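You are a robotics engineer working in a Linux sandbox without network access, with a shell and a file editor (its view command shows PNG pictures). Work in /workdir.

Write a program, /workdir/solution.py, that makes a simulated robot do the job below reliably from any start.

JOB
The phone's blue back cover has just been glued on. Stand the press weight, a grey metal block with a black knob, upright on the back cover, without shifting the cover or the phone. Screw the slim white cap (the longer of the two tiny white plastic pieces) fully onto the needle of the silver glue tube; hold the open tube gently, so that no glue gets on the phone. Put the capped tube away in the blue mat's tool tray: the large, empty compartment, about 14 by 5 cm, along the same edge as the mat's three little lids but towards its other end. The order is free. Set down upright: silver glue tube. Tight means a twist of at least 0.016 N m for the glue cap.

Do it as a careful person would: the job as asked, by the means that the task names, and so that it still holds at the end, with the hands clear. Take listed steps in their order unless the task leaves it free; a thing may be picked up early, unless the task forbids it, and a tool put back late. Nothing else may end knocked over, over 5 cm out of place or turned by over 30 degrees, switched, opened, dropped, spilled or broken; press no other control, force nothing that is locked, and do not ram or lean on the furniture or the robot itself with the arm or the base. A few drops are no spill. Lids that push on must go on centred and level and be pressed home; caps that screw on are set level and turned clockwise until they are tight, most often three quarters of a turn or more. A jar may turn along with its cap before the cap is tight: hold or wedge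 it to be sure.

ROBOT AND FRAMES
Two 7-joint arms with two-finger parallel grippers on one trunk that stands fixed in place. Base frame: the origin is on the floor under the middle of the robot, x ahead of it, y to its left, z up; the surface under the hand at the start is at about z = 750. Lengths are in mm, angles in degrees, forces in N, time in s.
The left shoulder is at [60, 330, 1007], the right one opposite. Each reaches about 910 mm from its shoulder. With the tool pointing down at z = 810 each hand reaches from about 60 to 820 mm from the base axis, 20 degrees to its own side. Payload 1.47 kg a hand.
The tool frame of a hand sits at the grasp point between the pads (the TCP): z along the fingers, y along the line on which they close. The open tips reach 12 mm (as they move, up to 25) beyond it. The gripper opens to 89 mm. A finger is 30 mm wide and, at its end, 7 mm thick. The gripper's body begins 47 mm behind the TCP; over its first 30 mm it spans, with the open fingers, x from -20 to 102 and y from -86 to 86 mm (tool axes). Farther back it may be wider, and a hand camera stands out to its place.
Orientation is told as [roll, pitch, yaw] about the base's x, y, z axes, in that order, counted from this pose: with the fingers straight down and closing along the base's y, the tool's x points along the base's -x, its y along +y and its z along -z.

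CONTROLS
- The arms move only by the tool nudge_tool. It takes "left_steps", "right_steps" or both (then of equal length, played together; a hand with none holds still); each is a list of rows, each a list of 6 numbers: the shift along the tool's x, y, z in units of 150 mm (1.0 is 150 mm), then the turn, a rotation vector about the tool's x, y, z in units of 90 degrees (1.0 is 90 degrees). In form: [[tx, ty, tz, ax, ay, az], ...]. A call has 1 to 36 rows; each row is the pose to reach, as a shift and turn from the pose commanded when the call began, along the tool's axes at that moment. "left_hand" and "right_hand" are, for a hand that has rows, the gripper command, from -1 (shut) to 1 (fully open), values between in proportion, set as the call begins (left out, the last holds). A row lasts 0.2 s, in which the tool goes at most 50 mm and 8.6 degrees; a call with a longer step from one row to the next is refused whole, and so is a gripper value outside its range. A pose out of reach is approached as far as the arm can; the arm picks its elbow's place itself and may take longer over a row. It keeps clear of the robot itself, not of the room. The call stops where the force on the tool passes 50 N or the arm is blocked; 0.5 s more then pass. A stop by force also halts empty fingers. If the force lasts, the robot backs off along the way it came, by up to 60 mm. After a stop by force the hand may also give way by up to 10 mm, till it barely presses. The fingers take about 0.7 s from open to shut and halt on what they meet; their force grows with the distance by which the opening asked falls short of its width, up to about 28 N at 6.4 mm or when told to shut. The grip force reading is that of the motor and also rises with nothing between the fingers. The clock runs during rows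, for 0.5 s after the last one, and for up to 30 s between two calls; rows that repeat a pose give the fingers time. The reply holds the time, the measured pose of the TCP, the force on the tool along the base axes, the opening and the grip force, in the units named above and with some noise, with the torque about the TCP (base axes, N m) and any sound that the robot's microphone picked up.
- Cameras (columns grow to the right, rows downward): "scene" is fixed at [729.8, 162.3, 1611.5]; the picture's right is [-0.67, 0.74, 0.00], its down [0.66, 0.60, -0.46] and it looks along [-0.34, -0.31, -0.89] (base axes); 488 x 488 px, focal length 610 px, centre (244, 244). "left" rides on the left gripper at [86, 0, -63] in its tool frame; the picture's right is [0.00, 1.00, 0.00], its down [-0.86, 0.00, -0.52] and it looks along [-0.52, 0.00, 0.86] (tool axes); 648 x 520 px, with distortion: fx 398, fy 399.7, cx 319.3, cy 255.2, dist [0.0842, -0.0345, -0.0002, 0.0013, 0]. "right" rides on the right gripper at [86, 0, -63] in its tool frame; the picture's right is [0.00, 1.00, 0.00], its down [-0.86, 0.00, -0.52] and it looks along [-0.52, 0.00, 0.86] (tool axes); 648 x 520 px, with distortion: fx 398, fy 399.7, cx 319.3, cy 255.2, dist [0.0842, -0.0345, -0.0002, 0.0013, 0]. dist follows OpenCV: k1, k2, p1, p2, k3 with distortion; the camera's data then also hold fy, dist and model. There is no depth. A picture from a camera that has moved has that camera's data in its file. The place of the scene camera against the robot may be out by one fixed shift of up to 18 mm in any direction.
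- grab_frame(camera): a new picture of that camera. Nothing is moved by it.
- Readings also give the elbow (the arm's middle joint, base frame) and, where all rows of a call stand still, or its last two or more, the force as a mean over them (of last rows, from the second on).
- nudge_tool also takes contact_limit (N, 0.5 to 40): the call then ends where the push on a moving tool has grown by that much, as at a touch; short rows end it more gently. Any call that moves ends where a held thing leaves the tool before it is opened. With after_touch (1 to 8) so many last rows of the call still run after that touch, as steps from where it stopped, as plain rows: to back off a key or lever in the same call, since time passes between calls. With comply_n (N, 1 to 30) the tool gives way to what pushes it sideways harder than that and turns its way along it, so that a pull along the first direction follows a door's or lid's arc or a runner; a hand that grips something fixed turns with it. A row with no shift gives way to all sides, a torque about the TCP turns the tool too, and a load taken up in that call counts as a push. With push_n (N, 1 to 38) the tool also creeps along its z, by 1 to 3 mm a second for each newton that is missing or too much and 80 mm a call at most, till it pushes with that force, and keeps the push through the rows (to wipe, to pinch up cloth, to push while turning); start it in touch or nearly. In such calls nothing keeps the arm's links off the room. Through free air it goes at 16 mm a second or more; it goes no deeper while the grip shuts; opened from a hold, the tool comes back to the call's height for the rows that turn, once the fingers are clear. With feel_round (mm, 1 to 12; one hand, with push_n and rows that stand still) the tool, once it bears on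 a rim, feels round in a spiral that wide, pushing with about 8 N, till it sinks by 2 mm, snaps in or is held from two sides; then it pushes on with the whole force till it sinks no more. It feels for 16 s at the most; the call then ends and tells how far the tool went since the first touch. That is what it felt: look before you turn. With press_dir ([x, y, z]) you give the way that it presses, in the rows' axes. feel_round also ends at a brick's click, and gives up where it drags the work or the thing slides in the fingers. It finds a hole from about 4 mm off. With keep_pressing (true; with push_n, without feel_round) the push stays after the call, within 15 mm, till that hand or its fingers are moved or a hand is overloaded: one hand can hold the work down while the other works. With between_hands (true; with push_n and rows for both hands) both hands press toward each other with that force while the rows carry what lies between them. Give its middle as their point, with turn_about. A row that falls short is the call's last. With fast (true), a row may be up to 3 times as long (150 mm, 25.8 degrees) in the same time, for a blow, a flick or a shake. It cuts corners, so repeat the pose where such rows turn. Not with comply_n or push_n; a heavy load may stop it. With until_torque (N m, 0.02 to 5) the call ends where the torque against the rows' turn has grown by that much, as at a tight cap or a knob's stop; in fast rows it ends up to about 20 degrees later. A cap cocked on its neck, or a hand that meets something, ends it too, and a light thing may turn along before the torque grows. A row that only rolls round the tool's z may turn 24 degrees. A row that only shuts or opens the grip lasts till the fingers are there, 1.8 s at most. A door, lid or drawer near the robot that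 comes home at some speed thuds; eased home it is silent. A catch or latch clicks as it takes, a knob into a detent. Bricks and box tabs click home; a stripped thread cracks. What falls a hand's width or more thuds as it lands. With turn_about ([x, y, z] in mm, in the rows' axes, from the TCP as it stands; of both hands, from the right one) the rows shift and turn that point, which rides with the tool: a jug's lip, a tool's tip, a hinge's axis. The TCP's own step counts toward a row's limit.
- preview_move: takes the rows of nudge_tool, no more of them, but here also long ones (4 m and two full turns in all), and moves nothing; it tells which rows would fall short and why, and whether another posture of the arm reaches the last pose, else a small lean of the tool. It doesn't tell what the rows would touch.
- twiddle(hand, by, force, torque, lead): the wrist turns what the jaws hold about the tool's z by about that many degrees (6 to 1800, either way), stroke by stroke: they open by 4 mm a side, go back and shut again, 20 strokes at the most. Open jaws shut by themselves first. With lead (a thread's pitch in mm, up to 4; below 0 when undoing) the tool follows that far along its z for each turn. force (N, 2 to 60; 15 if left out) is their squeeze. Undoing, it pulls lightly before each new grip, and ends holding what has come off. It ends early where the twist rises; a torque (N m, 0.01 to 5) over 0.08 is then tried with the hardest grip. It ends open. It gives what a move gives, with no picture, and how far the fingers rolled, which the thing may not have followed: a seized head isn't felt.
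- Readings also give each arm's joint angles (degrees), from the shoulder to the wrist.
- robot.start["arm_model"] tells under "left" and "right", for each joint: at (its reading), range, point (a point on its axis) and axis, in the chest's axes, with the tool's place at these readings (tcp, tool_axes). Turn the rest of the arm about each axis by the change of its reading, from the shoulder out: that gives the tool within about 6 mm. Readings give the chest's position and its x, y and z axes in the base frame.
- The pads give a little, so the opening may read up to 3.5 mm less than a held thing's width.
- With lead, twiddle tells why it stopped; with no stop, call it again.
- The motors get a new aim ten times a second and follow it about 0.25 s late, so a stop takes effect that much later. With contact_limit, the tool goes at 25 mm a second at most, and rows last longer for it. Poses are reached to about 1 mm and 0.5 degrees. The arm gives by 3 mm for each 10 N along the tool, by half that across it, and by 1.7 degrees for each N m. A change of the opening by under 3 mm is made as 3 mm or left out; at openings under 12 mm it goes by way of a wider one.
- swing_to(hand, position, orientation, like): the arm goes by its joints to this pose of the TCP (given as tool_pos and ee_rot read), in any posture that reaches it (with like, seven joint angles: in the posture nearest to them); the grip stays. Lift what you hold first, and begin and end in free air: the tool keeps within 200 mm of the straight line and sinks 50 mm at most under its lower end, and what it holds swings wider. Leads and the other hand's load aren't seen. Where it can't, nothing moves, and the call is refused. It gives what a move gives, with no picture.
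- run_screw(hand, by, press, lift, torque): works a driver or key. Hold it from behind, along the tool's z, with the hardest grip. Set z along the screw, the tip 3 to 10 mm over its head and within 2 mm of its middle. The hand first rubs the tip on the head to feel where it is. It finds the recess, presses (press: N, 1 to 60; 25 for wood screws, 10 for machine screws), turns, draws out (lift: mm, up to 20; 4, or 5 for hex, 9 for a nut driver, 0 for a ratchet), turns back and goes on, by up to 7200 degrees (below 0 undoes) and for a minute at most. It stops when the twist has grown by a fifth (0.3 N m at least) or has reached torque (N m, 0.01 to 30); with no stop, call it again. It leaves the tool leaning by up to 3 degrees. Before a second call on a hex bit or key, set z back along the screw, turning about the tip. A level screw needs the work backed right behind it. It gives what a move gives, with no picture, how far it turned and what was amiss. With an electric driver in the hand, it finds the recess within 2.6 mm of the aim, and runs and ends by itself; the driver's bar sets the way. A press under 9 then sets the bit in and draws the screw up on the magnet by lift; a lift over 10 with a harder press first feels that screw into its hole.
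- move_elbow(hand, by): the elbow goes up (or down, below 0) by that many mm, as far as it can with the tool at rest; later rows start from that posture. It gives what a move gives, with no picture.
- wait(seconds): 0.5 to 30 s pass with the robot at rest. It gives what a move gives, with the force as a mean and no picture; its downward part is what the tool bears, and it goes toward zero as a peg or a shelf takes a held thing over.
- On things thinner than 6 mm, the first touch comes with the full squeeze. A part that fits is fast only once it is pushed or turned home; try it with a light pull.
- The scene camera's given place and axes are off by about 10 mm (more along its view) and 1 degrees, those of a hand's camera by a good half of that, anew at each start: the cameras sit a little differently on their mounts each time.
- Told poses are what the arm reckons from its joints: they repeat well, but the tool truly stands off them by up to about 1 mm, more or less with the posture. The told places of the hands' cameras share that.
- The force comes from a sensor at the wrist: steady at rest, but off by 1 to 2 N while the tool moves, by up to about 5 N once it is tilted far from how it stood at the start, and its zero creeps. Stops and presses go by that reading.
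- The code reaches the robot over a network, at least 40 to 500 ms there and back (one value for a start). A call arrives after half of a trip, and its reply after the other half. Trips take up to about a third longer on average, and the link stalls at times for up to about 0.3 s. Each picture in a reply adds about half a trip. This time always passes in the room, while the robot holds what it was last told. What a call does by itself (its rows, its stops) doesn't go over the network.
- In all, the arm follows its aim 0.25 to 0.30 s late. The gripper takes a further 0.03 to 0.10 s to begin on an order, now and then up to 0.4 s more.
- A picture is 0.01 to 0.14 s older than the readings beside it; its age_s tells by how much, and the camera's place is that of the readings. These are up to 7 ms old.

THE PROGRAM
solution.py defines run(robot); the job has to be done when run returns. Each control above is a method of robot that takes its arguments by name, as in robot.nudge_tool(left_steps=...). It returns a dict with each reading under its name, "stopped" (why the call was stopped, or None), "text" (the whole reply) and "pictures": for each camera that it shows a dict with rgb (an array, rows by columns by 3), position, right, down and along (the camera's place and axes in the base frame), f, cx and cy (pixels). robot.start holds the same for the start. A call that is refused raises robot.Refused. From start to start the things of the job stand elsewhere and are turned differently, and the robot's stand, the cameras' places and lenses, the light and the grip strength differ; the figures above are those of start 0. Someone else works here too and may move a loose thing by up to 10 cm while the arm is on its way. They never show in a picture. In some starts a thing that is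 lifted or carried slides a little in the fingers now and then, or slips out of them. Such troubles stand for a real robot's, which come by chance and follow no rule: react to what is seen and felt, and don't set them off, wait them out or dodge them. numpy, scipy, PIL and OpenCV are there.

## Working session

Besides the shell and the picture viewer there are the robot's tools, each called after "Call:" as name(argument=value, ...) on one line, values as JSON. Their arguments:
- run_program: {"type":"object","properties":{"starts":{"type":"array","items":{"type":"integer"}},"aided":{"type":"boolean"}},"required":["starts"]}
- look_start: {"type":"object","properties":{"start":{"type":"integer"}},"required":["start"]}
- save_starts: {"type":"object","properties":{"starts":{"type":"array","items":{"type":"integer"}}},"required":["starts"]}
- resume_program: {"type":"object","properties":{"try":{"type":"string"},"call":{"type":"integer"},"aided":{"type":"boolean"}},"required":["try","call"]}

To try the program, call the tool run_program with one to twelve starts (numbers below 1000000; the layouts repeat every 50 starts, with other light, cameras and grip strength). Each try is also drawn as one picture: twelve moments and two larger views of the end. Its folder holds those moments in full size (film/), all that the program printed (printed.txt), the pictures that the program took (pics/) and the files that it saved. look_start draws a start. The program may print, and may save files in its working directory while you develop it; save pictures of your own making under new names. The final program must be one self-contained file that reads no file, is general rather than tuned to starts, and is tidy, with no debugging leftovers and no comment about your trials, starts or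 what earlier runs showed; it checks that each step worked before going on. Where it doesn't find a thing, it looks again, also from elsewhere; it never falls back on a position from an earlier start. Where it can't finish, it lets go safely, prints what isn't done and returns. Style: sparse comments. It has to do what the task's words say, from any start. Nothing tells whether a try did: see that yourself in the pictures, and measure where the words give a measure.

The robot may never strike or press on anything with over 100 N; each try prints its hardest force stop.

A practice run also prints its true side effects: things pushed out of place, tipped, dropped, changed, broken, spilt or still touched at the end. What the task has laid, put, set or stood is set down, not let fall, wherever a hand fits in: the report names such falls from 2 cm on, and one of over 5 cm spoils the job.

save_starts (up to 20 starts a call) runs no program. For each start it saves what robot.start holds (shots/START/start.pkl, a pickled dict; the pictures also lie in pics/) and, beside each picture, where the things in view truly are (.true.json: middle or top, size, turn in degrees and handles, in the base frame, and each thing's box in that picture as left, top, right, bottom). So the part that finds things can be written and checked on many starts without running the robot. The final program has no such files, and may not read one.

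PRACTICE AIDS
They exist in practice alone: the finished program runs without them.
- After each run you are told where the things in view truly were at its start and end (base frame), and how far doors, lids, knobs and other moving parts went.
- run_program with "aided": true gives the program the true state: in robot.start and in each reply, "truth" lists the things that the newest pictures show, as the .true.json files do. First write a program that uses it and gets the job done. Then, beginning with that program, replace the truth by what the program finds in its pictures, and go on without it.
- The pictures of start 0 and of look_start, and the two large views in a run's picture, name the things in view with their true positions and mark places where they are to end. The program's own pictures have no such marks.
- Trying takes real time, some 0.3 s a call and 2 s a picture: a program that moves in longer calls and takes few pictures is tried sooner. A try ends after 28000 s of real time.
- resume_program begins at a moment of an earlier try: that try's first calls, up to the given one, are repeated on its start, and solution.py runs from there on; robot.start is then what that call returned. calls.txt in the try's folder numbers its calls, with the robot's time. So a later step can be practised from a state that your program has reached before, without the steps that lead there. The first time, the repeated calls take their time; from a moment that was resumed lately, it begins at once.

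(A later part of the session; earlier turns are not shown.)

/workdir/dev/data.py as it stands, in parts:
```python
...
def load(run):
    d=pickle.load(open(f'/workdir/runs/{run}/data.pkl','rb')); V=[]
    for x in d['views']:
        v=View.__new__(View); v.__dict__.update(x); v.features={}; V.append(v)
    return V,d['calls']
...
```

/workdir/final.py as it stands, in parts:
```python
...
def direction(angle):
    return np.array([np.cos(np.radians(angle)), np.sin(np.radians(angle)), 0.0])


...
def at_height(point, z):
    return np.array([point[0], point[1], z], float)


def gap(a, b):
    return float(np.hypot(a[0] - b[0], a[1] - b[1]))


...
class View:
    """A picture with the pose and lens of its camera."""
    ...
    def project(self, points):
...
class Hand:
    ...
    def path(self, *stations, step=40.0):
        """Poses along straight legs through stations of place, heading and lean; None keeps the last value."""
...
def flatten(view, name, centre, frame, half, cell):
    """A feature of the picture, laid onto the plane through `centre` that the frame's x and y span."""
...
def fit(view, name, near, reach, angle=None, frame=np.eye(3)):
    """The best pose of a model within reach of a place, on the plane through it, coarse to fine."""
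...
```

Call:
run_program(starts=[123,126,129,132,135,138], aided=false)

```text
start 123: the program ran to its end; ended at 283 s after 178 calls; force stops 0; side effects: none; picture: runs/065_start123/film.png
truly, at the start (base frame, mm): press weight middle [708.0, -142.0, 776.0], turned 97.0 degrees; phone back cover middle [484.0, 25.0, 762.0], turned -90.0 degrees; glue tube middle [501.0, -112.0, 766.0], turned 171.0 degrees; mat tool tray top [622.0, -137.0, 753.0], turned -90.0 degrees; screwdriver swivel cap middle [455.0, -286.0, 759.0], turned to 0.0 degrees (shut 0.0, open 360.0); precision screwdriver middle [520.0, -297.0, 757.0], turned 81.0 degrees; sensor ribbon middle [462.0, -18.0, 762.0]; silicone repair mat middle [510.0, -31.0, 754.0], turned -90.0 degrees; glue cap middle [483.0, 139.0, 757.0], turned -175.0 degrees; opened phone middle [484.0, 25.0, 757.0], turned -83.0 degrees; paste jar lid middle [423.0, 300.0, 769.0], turned -90.0 degrees; stained wipe middle [458.0, 271.0, 754.0], its own corners [[463.0, 239.0, 750.0], [457.0, 232.0, 751.0], [450.0, 239.0, 752.0], [450.0, 248.0, 753.0]], 31% lying open; holder thumb screw middle [546.0, 282.0, 772.0], turned to 0.0 degrees (shut 0.0, open 360.0); solder paste jar middle [423.0, 300.0, 760.0], turned -90.0 degrees; dispensing tip middle [593.0, 151.0, 756.0], turned -144.0 degrees; metal opening pick middle [585.0, 105.0, 755.0], turned -90.0 degrees
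truly, at the end (base frame, mm): press weight middle [484.0, 27.0, 788.0], turned 98.0 degrees; phone back cover middle [484.0, 25.0, 762.0], turned -90.0 degrees; glue tube middle [621.0, -135.0, 806.0], turned 90.0 degrees; mat tool tray top [623.0, -137.0, 753.0], turned -90.0 degrees; paste jar lid middle [423.0, 300.0, 769.0], turned -90.0 degrees; solder paste jar middle [423.0, 300.0, 760.0], turned -90.0 degrees; screwdriver swivel cap middle [455.0, -286.0, 759.0], turned to 0.0 degrees (shut 0.0, open 360.0); stained wipe middle [458.0, 271.0, 754.0], its own corners [[463.0, 239.0, 750.0], [457.0, 232.0, 751.0], [450.0, 239.0, 752.0], [450.0, 248.0, 753.0]], 31% lying open; precision screwdriver middle [520.0, -297.0, 757.0], turned 81.0 degrees; battery charger middle [533.0, -497.0, 758.0], turned -90.0 degrees; charger switch middle [506.0, -549.0, 769.0], slid to 0.0 (shut 0.0, open 10.0); sprung holder jaw middle [592.0, 272.0, 762.0], slid to -0.0 (shut 0.0, open 24.0); circuit board holder middle [589.0, 275.0, 760.0], turned -102.0 degrees; glue stripper motor middle [651.0, 366.0, 774.0], turned 22.0 degrees; orange wire middle [348.0, 551.0, 695.0]; holder side jaw middle [643.0, 275.0, 762.0], slid to 0.0 (shut 0.0, open 16.0)
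truly, parts that move: screwdriver swivel cap turns from 0 (shut) to 360 (open) degrees: 0 at the start, 0 to 0 on the way, 0 at the end; holder thumb screw turns from 0 (shut) to 360 (open) degrees: 0 at the start, 0 to 0 on the way, 0 at the end; holder backstop slides from 0 (shut) to 20 (open) mm: 0 at the start, 0 to 0 on the way, 0 at the end; stripper switch slides from 0 (shut) to 8 (open) mm: 0 at the start, 0 to 0 on the way, 0 at the end; sprung holder jaw slides from 0 (shut) to 24 (open) mm: -0 at the start, -0 to -0 on the way, -0 at the end; right mat lid turns from 0 (shut) to 150 (open) degrees: -0 at the start, -0 to -0 on the way, -0 at the end; middle mat lid turns from 0 (shut) to 150 (open) degrees: -0 at the start, -0 to -0 on the way, -0 at the end; left mat lid turns from 0 (shut) to 150 (open) degrees: -0 at the start, -0 to -0 on the way, -0 at the end

start 126: the program ran to its end; ended at 392 s after 206 calls; force stops 0; side effects: none; picture: runs/065_start126/film.png
truly, at the start (base frame, mm): press weight middle [712.0, -238.0, 776.0], turned 89.0 degrees; phone back cover middle [484.0, -25.0, 762.0], turned -90.0 degrees; glue tube middle [501.0, -162.0, 766.0], turned 171.0 degrees; mat tool tray top [622.0, -187.0, 753.0], turned -90.0 degrees; glue cap middle [483.0, 89.0, 757.0], turned -175.0 degrees; paste jar lid middle [423.0, 250.0, 769.0], turned -90.0 degrees; opened phone middle [484.0, -25.0, 757.0], turned -83.0 degrees; stained wipe middle [458.0, 221.0, 754.0], its own corners [[463.0, 189.0, 750.0], [457.0, 182.0, 751.0], [450.0, 189.0, 752.0], [450.0, 198.0, 753.0]], 31% lying open; holder thumb screw middle [546.0, 232.0, 772.0], turned to 0.0 degrees (shut 0.0, open 360.0); screwdriver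 swivel cap middle [455.0, -336.0, 759.0], turned to 0.0 degrees (shut 0.0, open 360.0); dispensing tip middle [593.0, 101.0, 756.0], turned -144.0 degrees; metal opening pick middle [585.0, 55.0, 755.0], turned -90.0 degrees; solder paste jar middle [423.0, 250.0, 760.0], turned -90.0 degrees; sensor ribbon middle [462.0, -68.0, 762.0]; holder backstop middle [546.0, 232.0, 760.0], slid to 0.0 (shut 0.0, open 20.0); precision screwdriver middle [520.0, -347.0, 757.0], turned 81.0 degrees
truly, at the end (base frame, mm): press weight middle [486.0, -21.0, 788.0], turned 114.0 degrees; phone back cover middle [484.0, -25.0, 762.0], turned -90.0 degrees; glue tube middle [627.0, -188.0, 806.0], turned 88.0 degrees; mat tool tray top [623.0, -187.0, 753.0], turned -90.0 degrees; screwdriver swivel cap middle [455.0, -336.0, 759.0], turned to 0.0 degrees (shut 0.0, open 360.0); paste jar lid middle [423.0, 250.0, 769.0], turned -90.0 degrees; precision screwdriver middle [520.0, -347.0, 757.0], turned 81.0 degrees; solder paste jar middle [423.0, 250.0, 760.0], turned -90.0 degrees; stained wipe middle [458.0, 221.0, 754.0], its own corners [[463.0, 189.0, 750.0], [457.0, 182.0, 751.0], [450.0, 189.0, 752.0], [450.0, 198.0, 753.0]], 31% lying open; battery charger middle [533.0, -547.0, 758.0], turned -90.0 degrees; blue wire middle [361.0, 509.0, 706.0]; orange wire middle [348.0, 501.0, 695.0]; glue cap middle [627.0, -188.0, 850.0], turned 179.0 degrees; charger switch middle [506.0, -599.0, 769.0], slid to 0.0 (shut 0.0, open 10.0); heating plate middle [520.0, 600.0, 775.0], turned -90.0 degrees; sprung holder jaw middle [592.0, 222.0, 762.0], slid to -0.0 (shut 0.0, open 24.0)
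truly, parts that move: holder thumb screw turns from 0 (shut) to 360 (open) degrees: 0 at the start, 0 to 0 on the way, 0 at the end; screwdriver swivel cap turns from 0 (shut) to 360 (open) degrees: 0 at the start, 0 to 0 on the way, 0 at the end; holder backstop slides from 0 (shut) to 20 (open) mm: 0 at the start, 0 to 0 on the way, 0 at the end; stripper switch slides from 0 (shut) to 8 (open) mm: 0 at the start, 0 to 0 on the way, 0 at the end; sprung holder jaw slides from 0 (shut) to 24 (open) mm: -0 at the start, -0 to -0 on the way, -0 at the end; charger switch slides from 0 (shut) to 10 (open) mm: 0 at the start, 0 to 0 on the way, 0 at the end; right mat lid turns from 0 (shut) to 150 (open) degrees: -0 at the start, -0 to -0 on the way, -0 at the end; middle mat lid turns from 0 (shut) to 150 (open) degrees: -0 at the start, -0 to -0 on the way, -0 at the end
stand_tube: the lying open tube has been moved
place_weight: the right hand lost what it held

start 129: the program ran to its end; ended at 333 s after 199 calls; force stops 0; side effects: none; picture: runs/065_start129/film.png
truly, at the start (base frame, mm): press weight middle [657.0, -190.0, 776.0], turned 96.0 degrees; phone back cover middle [434.0, 25.0, 762.0], turned -90.0 degrees; glue tube middle [451.0, -112.0, 766.0], turned 171.0 degrees; mat tool tray top [572.0, -137.0, 753.0], turned -90.0 degrees; precision screwdriver middle [470.0, -297.0, 757.0], turned 81.0 degrees; screwdriver swivel cap middle [405.0, -286.0, 759.0], turned to 0.0 degrees (shut 0.0, open 360.0); glue cap middle [433.0, 139.0, 757.0], turned -175.0 degrees; battery charger middle [483.0, -497.0, 758.0], turned -90.0 degrees; holder thumb screw middle [496.0, 282.0, 772.0], turned to 0.0 degrees (shut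 0.0, open 360.0); dispensing tip middle [543.0, 151.0, 756.0], turned -144.0 degrees; metal opening pick middle [535.0, 105.0, 755.0], turned -90.0 degrees; stained wipe middle [408.0, 271.0, 754.0], its own corners [[413.0, 239.0, 750.0], [407.0, 232.0, 751.0], [400.0, 239.0, 752.0], [400.0, 248.0, 753.0]], 31% lying open; paste jar lid middle [373.0, 300.0, 769.0], turned -90.0 degrees; holder backstop middle [496.0, 282.0, 760.0], slid to 0.0 (shut 0.0, open 20.0); opened phone middle [434.0, 25.0, 757.0], turned -83.0 degrees; steel parts dish middle [685.0, -285.0, 758.0], turned -90.0 degrees
truly, at the end (base frame, mm): press weight middle [435.0, 26.0, 788.0], turned 97.0 degrees; phone back cover middle [434.0, 25.0, 762.0], turned -90.0 degrees; glue tube middle [571.0, -138.0, 806.0], turned 89.0 degrees; mat tool tray top [573.0, -137.0, 753.0], turned -90.0 degrees; paste jar lid middle [373.0, 300.0, 769.0], turned -90.0 degrees; solder paste jar middle [373.0, 300.0, 760.0], turned -90.0 degrees; screwdriver swivel cap middle [405.0, -286.0, 759.0], turned to 0.0 degrees (shut 0.0, open 360.0); precision screwdriver middle [470.0, -297.0, 757.0], turned 81.0 degrees; stained wipe middle [408.0, 271.0, 754.0], its own corners [[413.0, 239.0, 750.0], [407.0, 232.0, 751.0], [400.0, 239.0, 752.0], [400.0, 248.0, 753.0]], 31% lying open; battery charger middle [483.0, -497.0, 758.0], turned -90.0 degrees; charger switch middle [456.0, -549.0, 769.0], slid to 0.0 (shut 0.0, open 10.0); sprung holder jaw middle [542.0, 272.0, 762.0], slid to -0.0 (shut 0.0, open 24.0); glue stripper motor middle [601.0, 366.0, 774.0], turned 22.0 degrees; circuit board holder middle [539.0, 275.0, 760.0], turned -102.0 degrees; holder side jaw middle [593.0, 275.0, 762.0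], slid to 0.0 (shut 0.0, open 16.0); stripper rod middle [628.0, 299.0, 773.0], turned to 0.0 degrees (shut 0.0, open 360.0)
truly, parts that move: screwdriver swivel cap turns from 0 (shut) to 360 (open) degrees: 0 at the start, 0 to 0 on the way, 0 at the end; holder thumb screw turns from 0 (shut) to 360 (open) degrees: 0 at the start, 0 to 0 on the way, 0 at the end; holder backstop slides from 0 (shut) to 20 (open) mm: 0 at the start, 0 to 0 on the way, 0 at the end; stripper switch slides from 0 (shut) to 8 (open) mm: 0 at the start, 0 to 0 on the way, 0 at the end; sprung holder jaw slides from 0 (shut) to 24 (open) mm: -0 at the start, -0 to -0 on the way, -0 at the end; charger switch slides from 0 (shut) to 10 (open) mm: 0 at the start, 0 to 0 on the way, 0 at the end; right mat lid turns from 0 (shut) to 150 (open) degrees: -0 at the start, -0 to -0 on the way, -0 at the end; middle mat lid turns from 0 (shut) to 150 (open) degrees: -0 at the start, -0 to -0 on the way, -0 at the end
place_weight: the right hand lost what it held

start 132: the program ran to its end; ended at 296 s after 174 calls; force stops 0; side effects: none; picture: runs/065_start132/film.png
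truly, at the start (base frame, mm): press weight middle [778.0, -137.0, 776.0], turned 91.0 degrees; phone back cover middle [534.0, 25.0, 762.0], turned -90.0 degrees; glue tube middle [551.0, -112.0, 766.0], turned 171.0 degrees; mat tool tray top [672.0, -137.0, 753.0], turned -90.0 degrees; glue cap middle [533.0, 139.0, 757.0], turned -175.0 degrees; paste jar lid middle [473.0, 300.0, 769.0], turned -90.0 degrees; stained wipe middle [508.0, 271.0, 754.0], its own corners [[513.0, 239.0, 750.0], [507.0, 232.0, 751.0], [500.0, 239.0, 752.0], [500.0, 248.0, 753.0]], 31% lying open; solder paste jar middle [473.0, 300.0, 760.0], turned -90.0 degrees; holder thumb screw middle [596.0, 282.0, 772.0], turned to 0.0 degrees (shut 0.0, open 360.0); holder backstop middle [596.0, 282.0, 760.0], slid to 0.0 (shut 0.0, open 20.0); dispensing tip middle [643.0, 151.0, 756.0], turned -144.0 degrees; sprung holder jaw middle [642.0, 272.0, 762.0], slid to -0.0 (shut 0.0, open 24.0); metal opening pick middle [635.0, 105.0, 755.0], turned -90.0 degrees; opened phone middle [534.0, 25.0, 757.0], turned -83.0 degrees; circuit board holder middle [639.0, 275.0, 760.0], turned -102.0 degrees; left mat lid middle [685.0, 158.0, 759.0], turned to -0.0 degrees (shut 0.0, open 150.0)
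truly, at the end (base frame, mm): press weight middle [534.0, 26.0, 788.0], turned 98.0 degrees; phone back cover middle [534.0, 25.0, 762.0], turned -90.0 degrees; glue tube middle [672.0, -136.0, 806.0], turned 90.0 degrees; mat tool tray top [673.0, -137.0, 753.0], turned -90.0 degrees; paste jar lid middle [473.0, 300.0, 769.0], turned -90.0 degrees; solder paste jar middle [473.0, 300.0, 760.0], turned -90.0 degrees; screwdriver swivel cap middle [505.0, -286.0, 759.0], turned to 0.0 degrees (shut 0.0, open 360.0); stained wipe middle [508.0, 271.0, 754.0], its own corners [[513.0, 239.0, 750.0], [507.0, 232.0, 751.0], [500.0, 239.0, 752.0], [500.0, 248.0, 753.0]], 31% lying open; precision screwdriver middle [570.0, -297.0, 757.0], turned 81.0 degrees; battery charger middle [583.0, -497.0, 758.0], turned -90.0 degrees; charger switch middle [556.0, -549.0, 769.0], slid to 0.0 (shut 0.0, open 10.0); sprung holder jaw middle [642.0, 272.0, 762.0], slid to -0.0 (shut 0.0, open 24.0); circuit board holder middle [639.0, 275.0, 760.0], turned -102.0 degrees; glue stripper motor middle [701.0, 366.0, 774.0], turned 22.0 degrees; holder side jaw middle [693.0, 275.0, 762.0], slid to 0.0 (shut 0.0, open 16.0); glue cap middle [672.0, -136.0, 850.0], turned -179.0 degrees
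truly, parts that move: holder thumb screw turns from 0 (shut) to 360 (open) degrees: 0 at the start, 0 to 0 on the way, 0 at the end; holder backstop slides from 0 (shut) to 20 (open) mm: 0 at the start, 0 to 0 on the way, 0 at the end; sprung holder jaw slides from 0 (shut) to 24 (open) mm: -0 at the start, -0 to -0 on the way, -0 at the end; left mat lid turns from 0 (shut) to 150 (open) degrees: -0 at the start, -0 to -0 on the way, -0 at the end; screwdriver swivel cap turns from 0 (shut) to 360 (open) degrees: 0 at the start, 0 to 0 on the way, 0 at the end; charger switch slides from 0 (shut) to 10 (open) mm: 0 at the start, 0 to 0 on the way, 0 at the end; right mat lid turns from 0 (shut) to 150 (open) degrees: -0 at the start, -0 to -0 on the way, -0 at the end; middle mat lid turns from 0 (shut) to 150 (open) degrees: -0 at the start, -0 to -0 on the way, -0 at the end

start 135: the program ran to its end; ended at 588 s after 370 calls; force stops 0; side effects: brush was pushed out of place; picture: runs/065_start135/film.png
truly, at the start (base frame, mm): press weight middle [885.0, -232.0, 776.0], turned -171.0 degrees; phone back cover middle [534.0, 75.0, 762.0], turned -90.0 degrees; glue tube middle [551.0, -62.0, 766.0], turned 171.0 degrees; mat tool tray top [672.0, -87.0, 753.0], turned -90.0 degrees; screwdriver swivel cap middle [505.0, -236.0, 759.0], turned to 0.0 degrees (shut 0.0, open 360.0); precision screwdriver middle [570.0, -247.0, 757.0], turned 81.0 degrees; sensor ribbon middle [512.0, 32.0, 762.0]; glue cap middle [533.0, 189.0, 757.0], turned -175.0 degrees; opened phone middle [534.0, 75.0, 757.0], turned -83.0 degrees; silicone repair mat middle [560.0, 19.0, 754.0], turned -90.0 degrees; paste jar lid middle [473.0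, 350.0, 769.0], turned -90.0 degrees; stained wipe middle [508.0, 321.0, 754.0], its own corners [[513.0, 289.0, 750.0], [507.0, 282.0, 751.0], [500.0, 289.0, 752.0], [500.0, 298.0, 753.0]], 31% lying open; solder paste jar middle [473.0, 350.0, 760.0], turned -90.0 degrees; metal opening pick middle [635.0, 155.0, 755.0], turned -90.0 degrees; dispensing tip middle [643.0, 201.0, 756.0], turned -144.0 degrees; holder thumb screw middle [596.0, 332.0, 772.0], turned to 0.0 degrees (shut 0.0, open 360.0)
truly, at the end (base frame, mm): press weight middle [533.0, 76.0, 788.0], turned -81.0 degrees; phone back cover middle [534.0, 75.0, 762.0], turned -90.0 degrees; glue tube middle [672.0, -85.0, 806.0], turned -89.0 degrees; mat tool tray top [673.0, -87.0, 753.0], turned -90.0 degrees; paste jar lid middle [473.0, 350.0, 769.0], turned -90.0 degrees; solder paste jar middle [473.0, 350.0, 760.0], turned -90.0 degrees; stained wipe middle [508.0, 321.0, 754.0], its own corners [[513.0, 289.0, 750.0], [507.0, 282.0, 751.0], [500.0, 289.0, 752.0], [500.0, 298.0, 753.0]], 31% lying open; screwdriver swivel cap middle [505.0, -236.0, 759.0], turned to 0.0 degrees (shut 0.0, open 360.0); charger switch middle [556.0, -499.0, 769.0], slid to 0.0 (shut 0.0, open 10.0); battery charger middle [583.0, -447.0, 758.0], turned -90.0 degrees; precision screwdriver middle [570.0, -247.0, 757.0], turned 81.0 degrees; sprung holder jaw middle [642.0, 322.0, 762.0], slid to -0.0 (shut 0.0, open 24.0); circuit board holder middle [639.0, 325.0, 760.0], turned -102.0 degrees; glue stripper motor middle [701.0, 416.0, 774.0], turned 22.0 degrees; holder side jaw middle [693.0, 325.0, 762.0], slid to 0.0 (shut 0.0, open 16.0); dispensing tip middle [643.0, 201.0, 756.0], turned -144.0 degrees
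truly, parts that move: screwdriver swivel cap turns from 0 (shut) to 360 (open) degrees: 0 at the start, 0 to 0 on the way, 0 at the end; holder thumb screw turns from 0 (shut) to 360 (open) degrees: 0 at the start, 0 to 0 on the way, 0 at the end; holder backstop slides from 0 (shut) to 20 (open) mm: 0 at the start, 0 to 0 on the way, 0 at the end; sprung holder jaw slides from 0 (shut) to 24 (open) mm: -0 at the start, -0 to -0 on the way, -0 at the end; charger switch slides from 0 (shut) to 10 (open) mm: 0 at the start, 0 to 0 on the way, 0 at the end; right mat lid turns from 0 (shut) to 150 (open) degrees: -0 at the start, -0 to -0 on the way, -0 at the end; middle mat lid turns from 0 (shut) to 150 (open) degrees: -0 at the start, -0 to -0 on the way, -0 at the end; left mat lid turns from 0 (shut) to 150 (open) degrees: -0 at the start, -0 to -0 on the way, -0 at the end
stand_tube: the right hand lost what it held
place_weight: the right hand lost what it held
place_weight: the right hand lost what it held
stow: the right hand lost what it held
stand_tube: the standing capped tube is not where it was looked for
stand_tube: the standing capped tube is not where it was looked for

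start 138: the program ran to its end; ended at 328 s after 187 calls; force stops 0; side effects: none; picture: runs/065_start138/film.png
truly, at the start (base frame, mm): press weight middle [716.0, -151.0, 776.0], turned 75.0 degrees; phone back cover middle [484.0, 25.0, 762.0], turned -90.0 degrees; glue tube middle [501.0, -112.0, 766.0], turned 171.0 degrees; mat tool tray top [622.0, -137.0, 753.0], turned -90.0 degrees; screwdriver swivel cap middle [455.0, -286.0, 759.0], turned to 0.0 degrees (shut 0.0, open 360.0); glue cap middle [483.0, 139.0, 757.0], turned -175.0 degrees; precision screwdriver middle [520.0, -297.0, 757.0], turned 81.0 degrees; opened phone middle [484.0, 25.0, 757.0], turned -83.0 degrees; sensor ribbon middle [462.0, -18.0, 762.0]; metal opening pick middle [585.0, 105.0, 755.0], turned -90.0 degrees; silicone repair mat middle [510.0, -31.0, 754.0], turned -90.0 degrees; dispensing tip middle [593.0, 151.0, 756.0], turned -144.0 degrees; stained wipe middle [458.0, 271.0, 754.0], its own corners [[463.0, 239.0, 750.0], [457.0, 232.0, 751.0], [450.0, 239.0, 752.0], [450.0, 248.0, 753.0]], 31% lying open; middle mat lid middle [635.0, 116.0, 759.0], turned to -0.0 degrees (shut 0.0, open 150.0); right mat lid middle [635.0, 74.0, 759.0], turned to -0.0 degrees (shut 0.0, open 150.0); paste jar lid middle [423.0, 300.0, 769.0], turned -90.0 degrees
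truly, at the end (base frame, mm): press weight middle [483.0, 25.0, 788.0], turned 93.0 degrees; phone back cover middle [484.0, 25.0, 762.0], turned -90.0 degrees; glue tube middle [624.0, -136.0, 806.0], turned 90.0 degrees; mat tool tray top [623.0, -137.0, 753.0], turned -90.0 degrees; paste jar lid middle [423.0, 300.0, 769.0], turned -90.0 degrees; solder paste jar middle [423.0, 300.0, 760.0], turned -90.0 degrees; screwdriver swivel cap middle [455.0, -286.0, 759.0], turned to 0.0 degrees (shut 0.0, open 360.0); stained wipe middle [458.0, 271.0, 754.0], its own corners [[463.0, 239.0, 750.0], [457.0, 232.0, 751.0], [450.0, 239.0, 752.0], [450.0, 248.0, 753.0]], 31% lying open; precision screwdriver middle [520.0, -297.0, 757.0], turned 81.0 degrees; holder thumb screw middle [546.0, 282.0, 772.0], turned to 0.0 degrees (shut 0.0, open 360.0); holder backstop middle [546.0, 282.0, 760.0], slid to 0.0 (shut 0.0, open 20.0); battery charger middle [533.0, -497.0, 758.0], turned -90.0 degrees; charger switch middle [506.0, -549.0, 769.0], slid to 0.0 (shut 0.0, open 10.0); sprung holder jaw middle [592.0, 272.0, 762.0], slid to -0.0 (shut 0.0, open 24.0); circuit board holder middle [589.0, 275.0, 760.0], turned -102.0 degrees; glue stripper motor middle [651.0, 366.0, 774.0], turned 22.0 degrees
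truly, parts that move: screwdriver swivel cap turns from 0 (shut) to 360 (open) degrees: 0 at the start, 0 to 0 on the way, 0 at the end; middle mat lid turns from 0 (shut) to 150 (open) degrees: -0 at the start, -0 to -0 on the way, -0 at the end; right mat lid turns from 0 (shut) to 150 (open) degrees: -0 at the start, -0 to -0 on the way, -0 at the end; holder thumb screw turns from 0 (shut) to 360 (open) degrees: 0 at the start, 0 to 0 on the way, 0 at the end; holder backstop slides from 0 (shut) to 20 (open) mm: 0 at the start, 0 to 0 on the way, 0 at the end; stripper switch slides from 0 (shut) to 8 (open) mm: 0 at the start, 0 to 0 on the way, 0 at the end; sprung holder jaw slides from 0 (shut) to 24 (open) mm: -0 at the start, -0 to -0 on the way, -0 at the end; holder side jaw slides from 0 (shut) to 16 (open) mm: 0 at the start, 0 to 0 on the way, 0 at the end
place_weight: the weight is not where it was looked for
```

View /workdir/runs/065_start135/film.png

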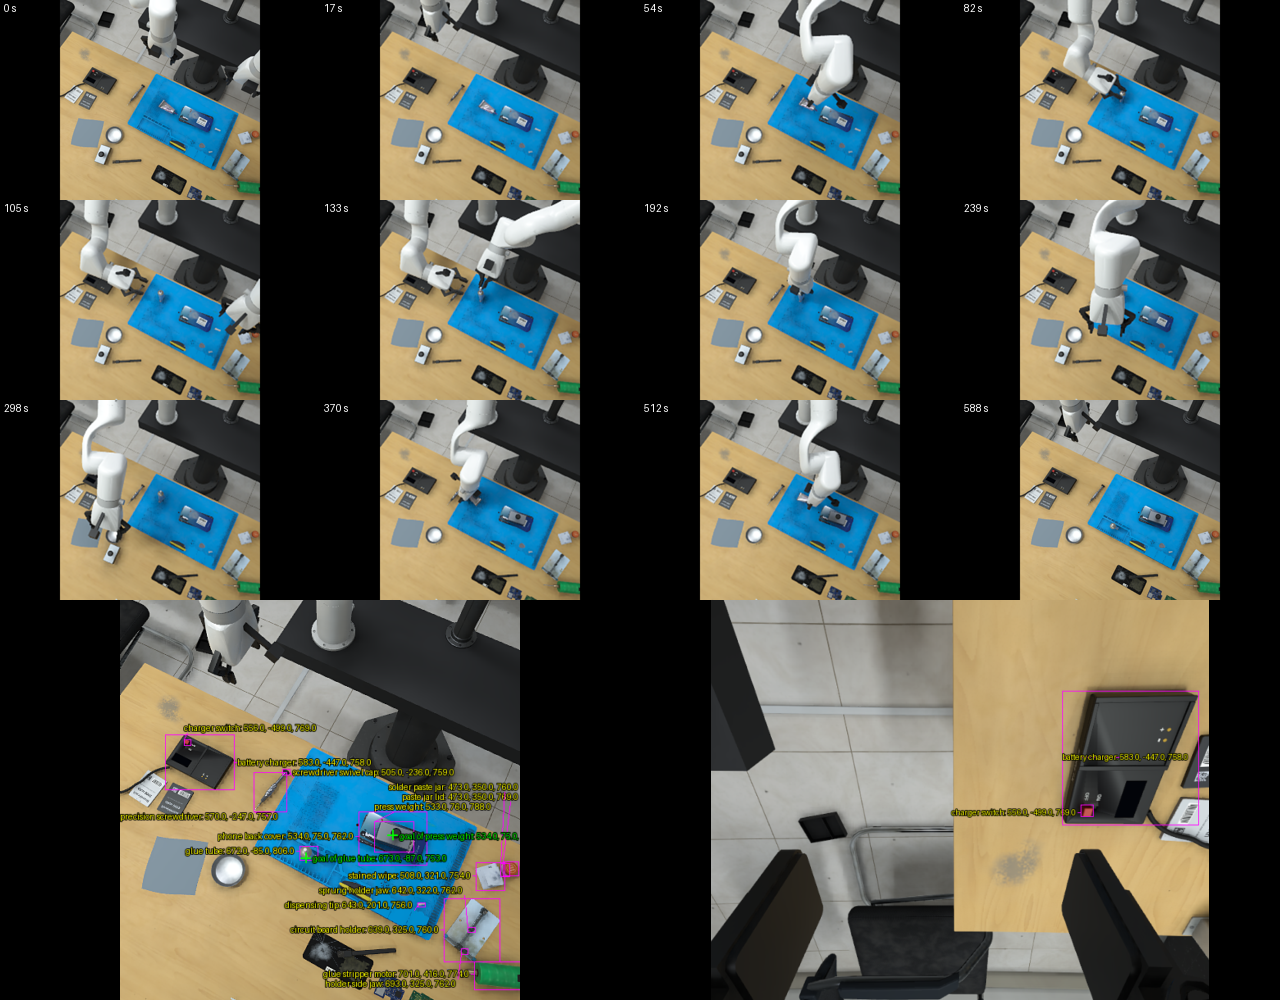

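```bash
cd /workdir && ls runs/065_start135 runs/065_start135/film; ls runs/065_start135/pics | grep png | tr '\n' ' '; sed -n 135,215p runs/065_start135/calls.txt | cut -c1-170
```

```text
runs/065_start135:
calls.txt
film
film.png
pics
printed.txt
solution.py

runs/065_start135/film:
00_0s.png
01_17s.png
02_54s.png
03_82s.png
04_105s.png
05_133s.png
06_192s.png
07_239s.png
08_298s.png
09_370s.png
10_512s.png
11_588s.png
000_left.png 000_right.png 000_scene.png 006_scene.png 010_left.png 017_right.png 020_right.png 024_right.png 027_right.png 032_right.png 035_right.png 048_right.png 052_right.png 057_right.png 059_right.png 069_right.png 079_right.png 080_right.png 084_left.png 088_left.png 093_left.png 099_left.png 104_right.png 106_left.png 107_right.png 125_right.png 130_right.png 132_right.png 149_right.png 151_right.png 168_right.png 170_right.png 187_right.png 191_right.png 194_right.png 198_right.png 201_right.png 209_right.png 213_right.png 216_right.png 220_right.png 222_right.png 231_right.png 234_right.png 238_right.png 242_right.png 244_right.png 258_right.png 262_right.png 264_right.png 276_right.png 279_right.png 283_right.png 286_right.png 300_right.png 303_right.png 307_right.png 310_right.png 314_right.png 316_right.png 325_right.png 330_right.png 333_right.png 338_right.png 340_right.png 344_right.png 346_right.png 348_right.png 357_right.png 362_right.png 365_right.png 370_right.png 372_right.png 376_right.png 378_right.png 387_right.png 391_right.png 393_right.png 411_right.png 414_right.png 135 205.3 s nudge_tool
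136 206.5 s nudge_tool
137 208.3 s nudge_tool
138 209.7 s nudge_tool
139 211.1 s nudge_tool
140 211.2 s grab_frame
141 212.6 s nudge_tool
142 212.7 s grab_frame
143 214.6 s nudge_tool
144 216.6 s nudge_tool
145 217.4 s nudge_tool
146 218.2 s nudge_tool
147 219.0 s nudge_tool
148 219.8 s nudge_tool
149 221.2 s nudge_tool
150 226.2 s nudge_tool
151 228.2 s nudge_tool
152 230.3 s nudge_tool
153 231.5 s nudge_tool
154 233.9 s nudge_tool
155 235.7 s swing_to
156 237.0 s nudge_tool
157 237.0 s grab_frame
158 239.5 s swing_to
159 240.3 s nudge_tool
160 240.3 s grab_frame
161 243.0 s swing_to
162 244.2 s nudge_tool
163 244.2 s grab_frame
164 246.9 s nudge_tool
165 248.2 s swing_to
166 250.0 s nudge_tool
167 250.1 s grab_frame
168 252.6 s nudge_tool
169 252.6 s grab_frame
170 252.8 s preview_move
171 254.2 s nudge_tool
172 257.3 s nudge_tool
173 258.5 s nudge_tool
174 260.9 s nudge_tool
175 263.2 s swing_to
176 264.2 s nudge_tool
177 264.2 s grab_frame
178 267.5 s swing_to
179 268.3 s nudge_tool
180 268.3 s grab_frame
181 270.9 s swing_to
182 272.2 s nudge_tool
183 272.3 s grab_frame
184 274.9 s nudge_tool
185 276.1 s swing_to
186 277.9 s nudge_tool
187 278.0 s grab_frame
188 280.5 s nudge_tool
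189 280.6 s grab_frame
190 280.7 s preview_move
191 282.1 s nudge_tool
192 283.6 s nudge_tool
193 284.8 s nudge_tool
194 287.2 s nudge_tool
195 289.7 s swing_to
196 291.8 s nudge_tool
197 291.9 s grab_frame
198 294.3 s swing_to
199 295.1 s nudge_tool
200 295.2 s grab_frame
201 297.7 s swing_to
202 299.1 s nudge_tool
203 299.1 s grab_frame
204 301.8 s nudge_tool
205 303.1 s swing_to
206 304.9 s nudge_tool
207 304.9 s grab_frame
208 307.5 s nudge_tool
209 307.5 s grab_frame
210 307.7 s preview_move
211 307.8 s preview_move
212 309.1 s nudge_tool
213 314.5 s nudge_tool
214 318.5 s nudge_tool
215 321.9 s nudge_tool
```

```bash
cd /workdir && python3 - <<'E'
from PIL import Image, ImageDraw
names=['191','198','201','213','220','222','234','238','242']
W,H=486,390
im=Image.new('RGB',(W*3,H*3))
for i,n in enumerate(names):
    p=Image.open(f'runs/065_start135/pics/{n}_right.png').convert('RGB').resize((W,H)); ImageDraw.Draw(p).text((5,5),n,fill='red'); im.paste(p,(i%3*W,i//3*H))
im.save('pics/m.png')
E
```

```text
(no output)
```

View /workdir/pics/m.png

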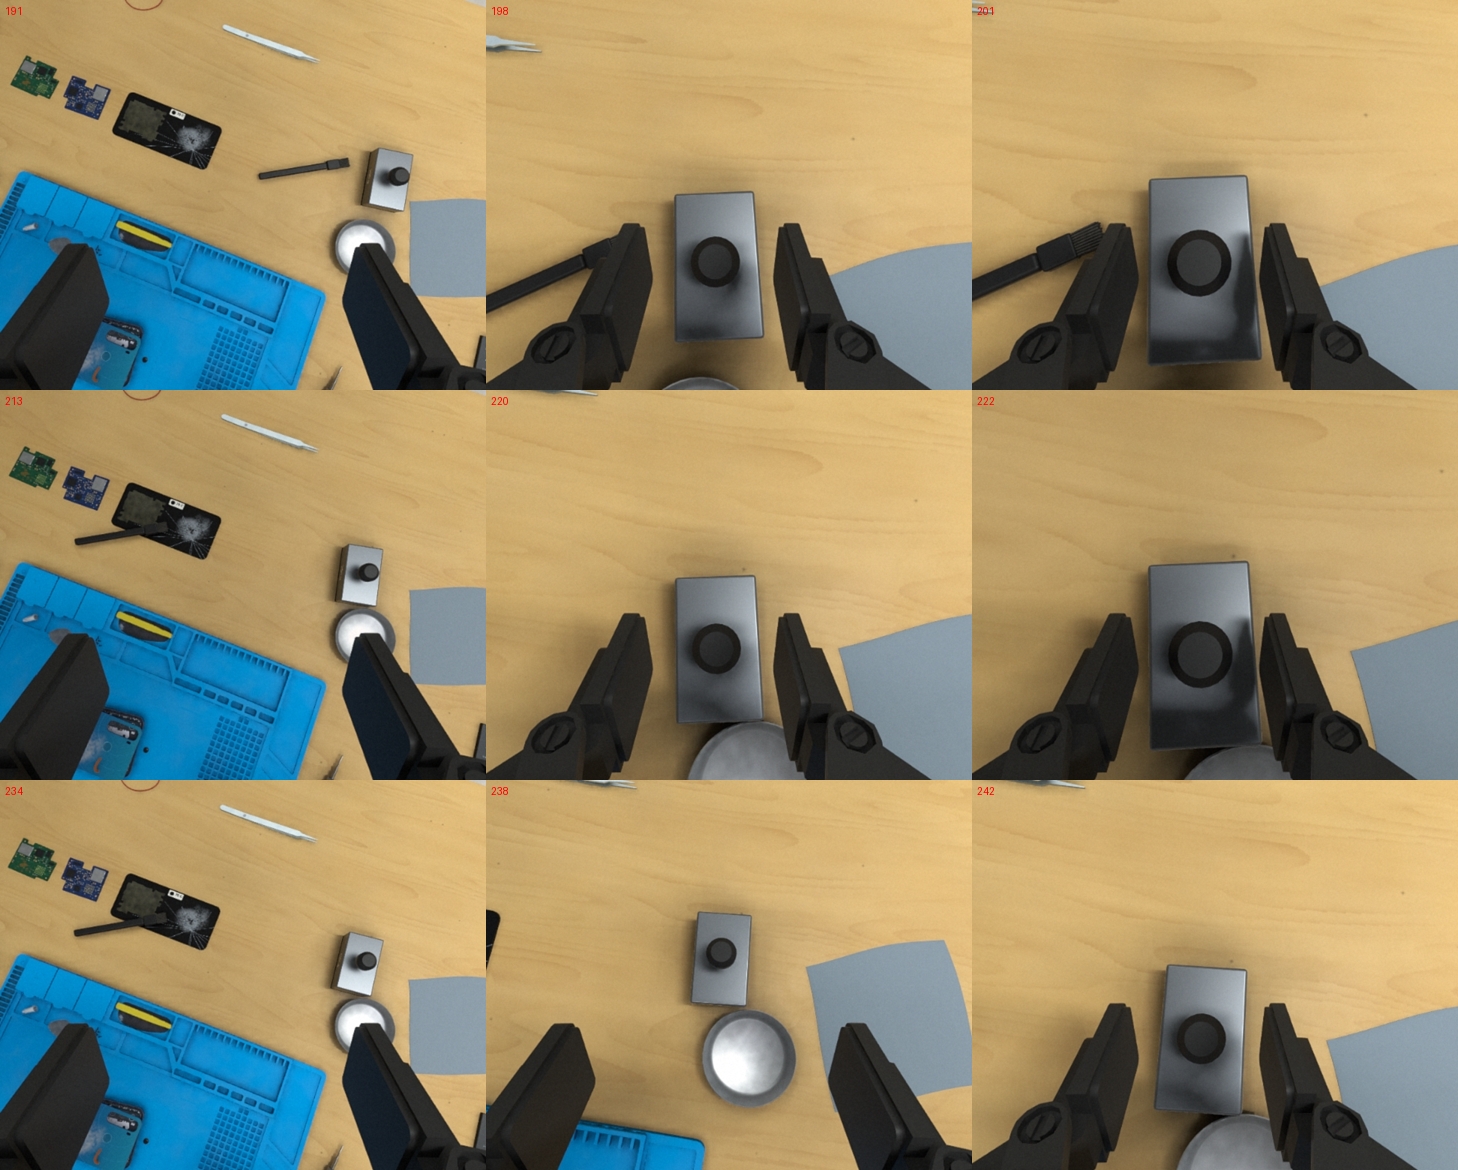

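```bash
cd /workdir && python3 - <<'E'
import glob,re,collections
n=0; hits=[]
for d in sorted(glob.glob('runs/0[3-6]*_start*')):
    try: p=open(d+'/printed.txt').read(); c=open(d+'/calls.txt').read().strip().split('\n')
    except Exception: continue
    if len(c)<150: continue
    n+=1
    k=len(re.findall(r'place_weight: the \w+ hand lost',p))
    if k: hits.append((d[5:],k))
print(n,hits)
E
grep -l "PINCH" runs/*/log.txt | wc -l; python3 - <<'E'
import json,glob
import numpy as np
for n in range(40):
    T={}
    for f in glob.glob(f'/workdir/shots/{n}/pics/*.true.json'):
        for t in json.load(open(f))['things']: T[t['name']]=t
    if 'press weight' in T and 'phone back cover' in T:
        w=np.array(T['press weight']['centre'])-T['phone back cover']['centre']
        print(n,w[:2].astype(int),int(T['press weight']['yaw']),end=' | ')
E
```

```text
78 [('053_start79', 1), ('056_start84', 1), ('062_start84', 1), ('062_start86', 1), ('063_start57', 1), ('065_start126', 1), ('065_start129', 1), ('065_start135', 2)]
35
0 [ 234 -120] 63 | 1 [ 235 -165] 113 | 2 [ 225 -192] -76 | 3 [386 -79] -93 | 4 [223  29] 80 | 5 [ 235 -116] -109 | 6 [ 233 -101] 105 | 7 [ 371 -308] -5 | 8 [ 234 -126] -103 | 9 [229 -60] -67 | 10 [ 221 -119] 102 | 11 [ 233 -149] 75 | 12 [235  -6] -91 | 13 [370 -50] 96 | 14 [ 229 -146] 77 | 15 [220 -21] 85 | 16 [235  -6] -100 | 17 [348 -96] 175 | 18 [ 230 -111] 105 | 19 [ 219 -138] 82 | 20 [239   1] -81 | 21 [385 -87] 8 | 22 [268 -98] -180 | 23 [ 224 -167] 97 | 24 [230 -93] 89 | 25 [ 237 -157] 89 | 26 [ 228 -213] 89 | 27 [386 -78] -50 | 28 [ 232 -187] -62 | 29 [ 223 -215] 96 | 30 [235 -15] 107 | 31 [385  16] 7 | 32 [ 244 -162] 91 | 33 [ 364 -295] 0 | 34 [231 -63] -104 | 35 [ 351 -307] -171 | 36 [ 231 -192] -115 | 37 [233 -97] 73 | 38 [ 232 -176] 75 |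 39 [385 -75] -87 | 
```

```bash
cd /workdir && cat > dev/w1.py <<'E'
import sys,pickle,json,glob
sys.path.insert(0,'/workdir')
import final as F
from final import *
WS=np.array([80.,48.])
def offs(spot,p): return (p-spot.place)@np.array([direction(spot.angle),direction(spot.angle+90)]).T
tiles=[]
for n in [3,7,13,17,21,27,31,33,35,39,22,4,12,26,29,0]:
    st=pickle.load(open(f'shots/{n}/start.pkl','rb')); v=View(st['pictures']['scene'])
    T={}
    for f in glob.glob(f'shots/{n}/pics/*.true.json'):
        for t in json.load(open(f))['things']: T[t['name']]=t
    w=fit(v,'weight',at_height(T['press weight']['centre'],750),40)
    err=w.place-at_height(T['press weight']['centre'],750)
    goal=at_height(T['phone back cover']['centre'],750)+err+90*direction(7)
    r,g,b=np.moveaxis(v.rgb.astype(np.float32),-1,0); v.features['colour']=abs(r-b)/(v.rgb.max(2).astype(np.float32)+40)
    fl=flatten(v,'colour',w.place,np.eye(3),42,4.0)
    row,col=np.nonzero(fl<0.15)
    P=w.place+4.0*np.c_[col-42,row-42,0*row]; things=offs(w,P); keep=(abs(things)>WS/2+16).any(1); things=things[keep]; P=P[keep]
    def risk(c,lam=0.15):
        tot=0
        for leg in ((w.place,c),(c,goal)):
            way=offs(w,np.linspace(*leg,25))
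            tot+=gap(*leg)*(lam+(abs(things-way[:,None])<WS/2+4).all(-1).any(1).mean())
        return tot
    res=[]
    for Ls in ((0,),(0,45,90),(0,50,100,150)):
        c=min((w.place+L*direction(a) for L in Ls for a in range(0,360,15)),key=risk); res.append(c)
    print(n,round(w.score,2),[round(risk(c,0)) for c in res])
    steps=np.arange(-300,200,1.5); pix=v.project(w.place+steps[None,:,None]*[1,0,0]+(steps[:,None,None]+80)*[0,1,0])
    im=cv2.remap(v.rgb,pix.astype(np.float32),None,cv2.INTER_LINEAR)
    px=lambda p:(int((p[0]-w.place[0]+300)/1.5),int((p[1]-w.place[1]+220)/1.5))
    for p in P: cv2.circle(im,px(p),0,(255,0,0),1)
    for c,colr in zip(res,((255,255,255),(0,255,0),(255,0,255))):
        cv2.polylines(im,[np.array([px(w.place),px(c),px(goal)])],False,colr,1)
    cv2.putText(im,str(n),(5,20),0,0.7,(255,255,0),2); tiles.append(im)
cv2.imwrite('pics/m.png',np.vstack([np.hstack(tiles[i:i+4]) for i in range(0,16,4)])[...,::-1])
E
python3 dev/w1.py
```

```text
3 0.9 [124, 88, 90]
7 0.82 [136, 73, 18]
13 0.84 [103, 64, 76]
17 0.78 [112, 16, 0]
21 0.85 [137, 39, 0]
27 0.84 [136, 0, 0]
31 0.84 [142, 122, 79]
33 0.79 [66, 18, 0]
35 0.86 [66, 66, 0]
39 0.89 [123, 84, 84]
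22 0.87 [117, 83, 59]
4 0.82 [65, 40, 49]
12 0.87 [65, 52, 44]
26 0.79 [74, 0, 0]
29 0.85 [63, 0, 0]
0 0.74 [86, 60, 0]
```

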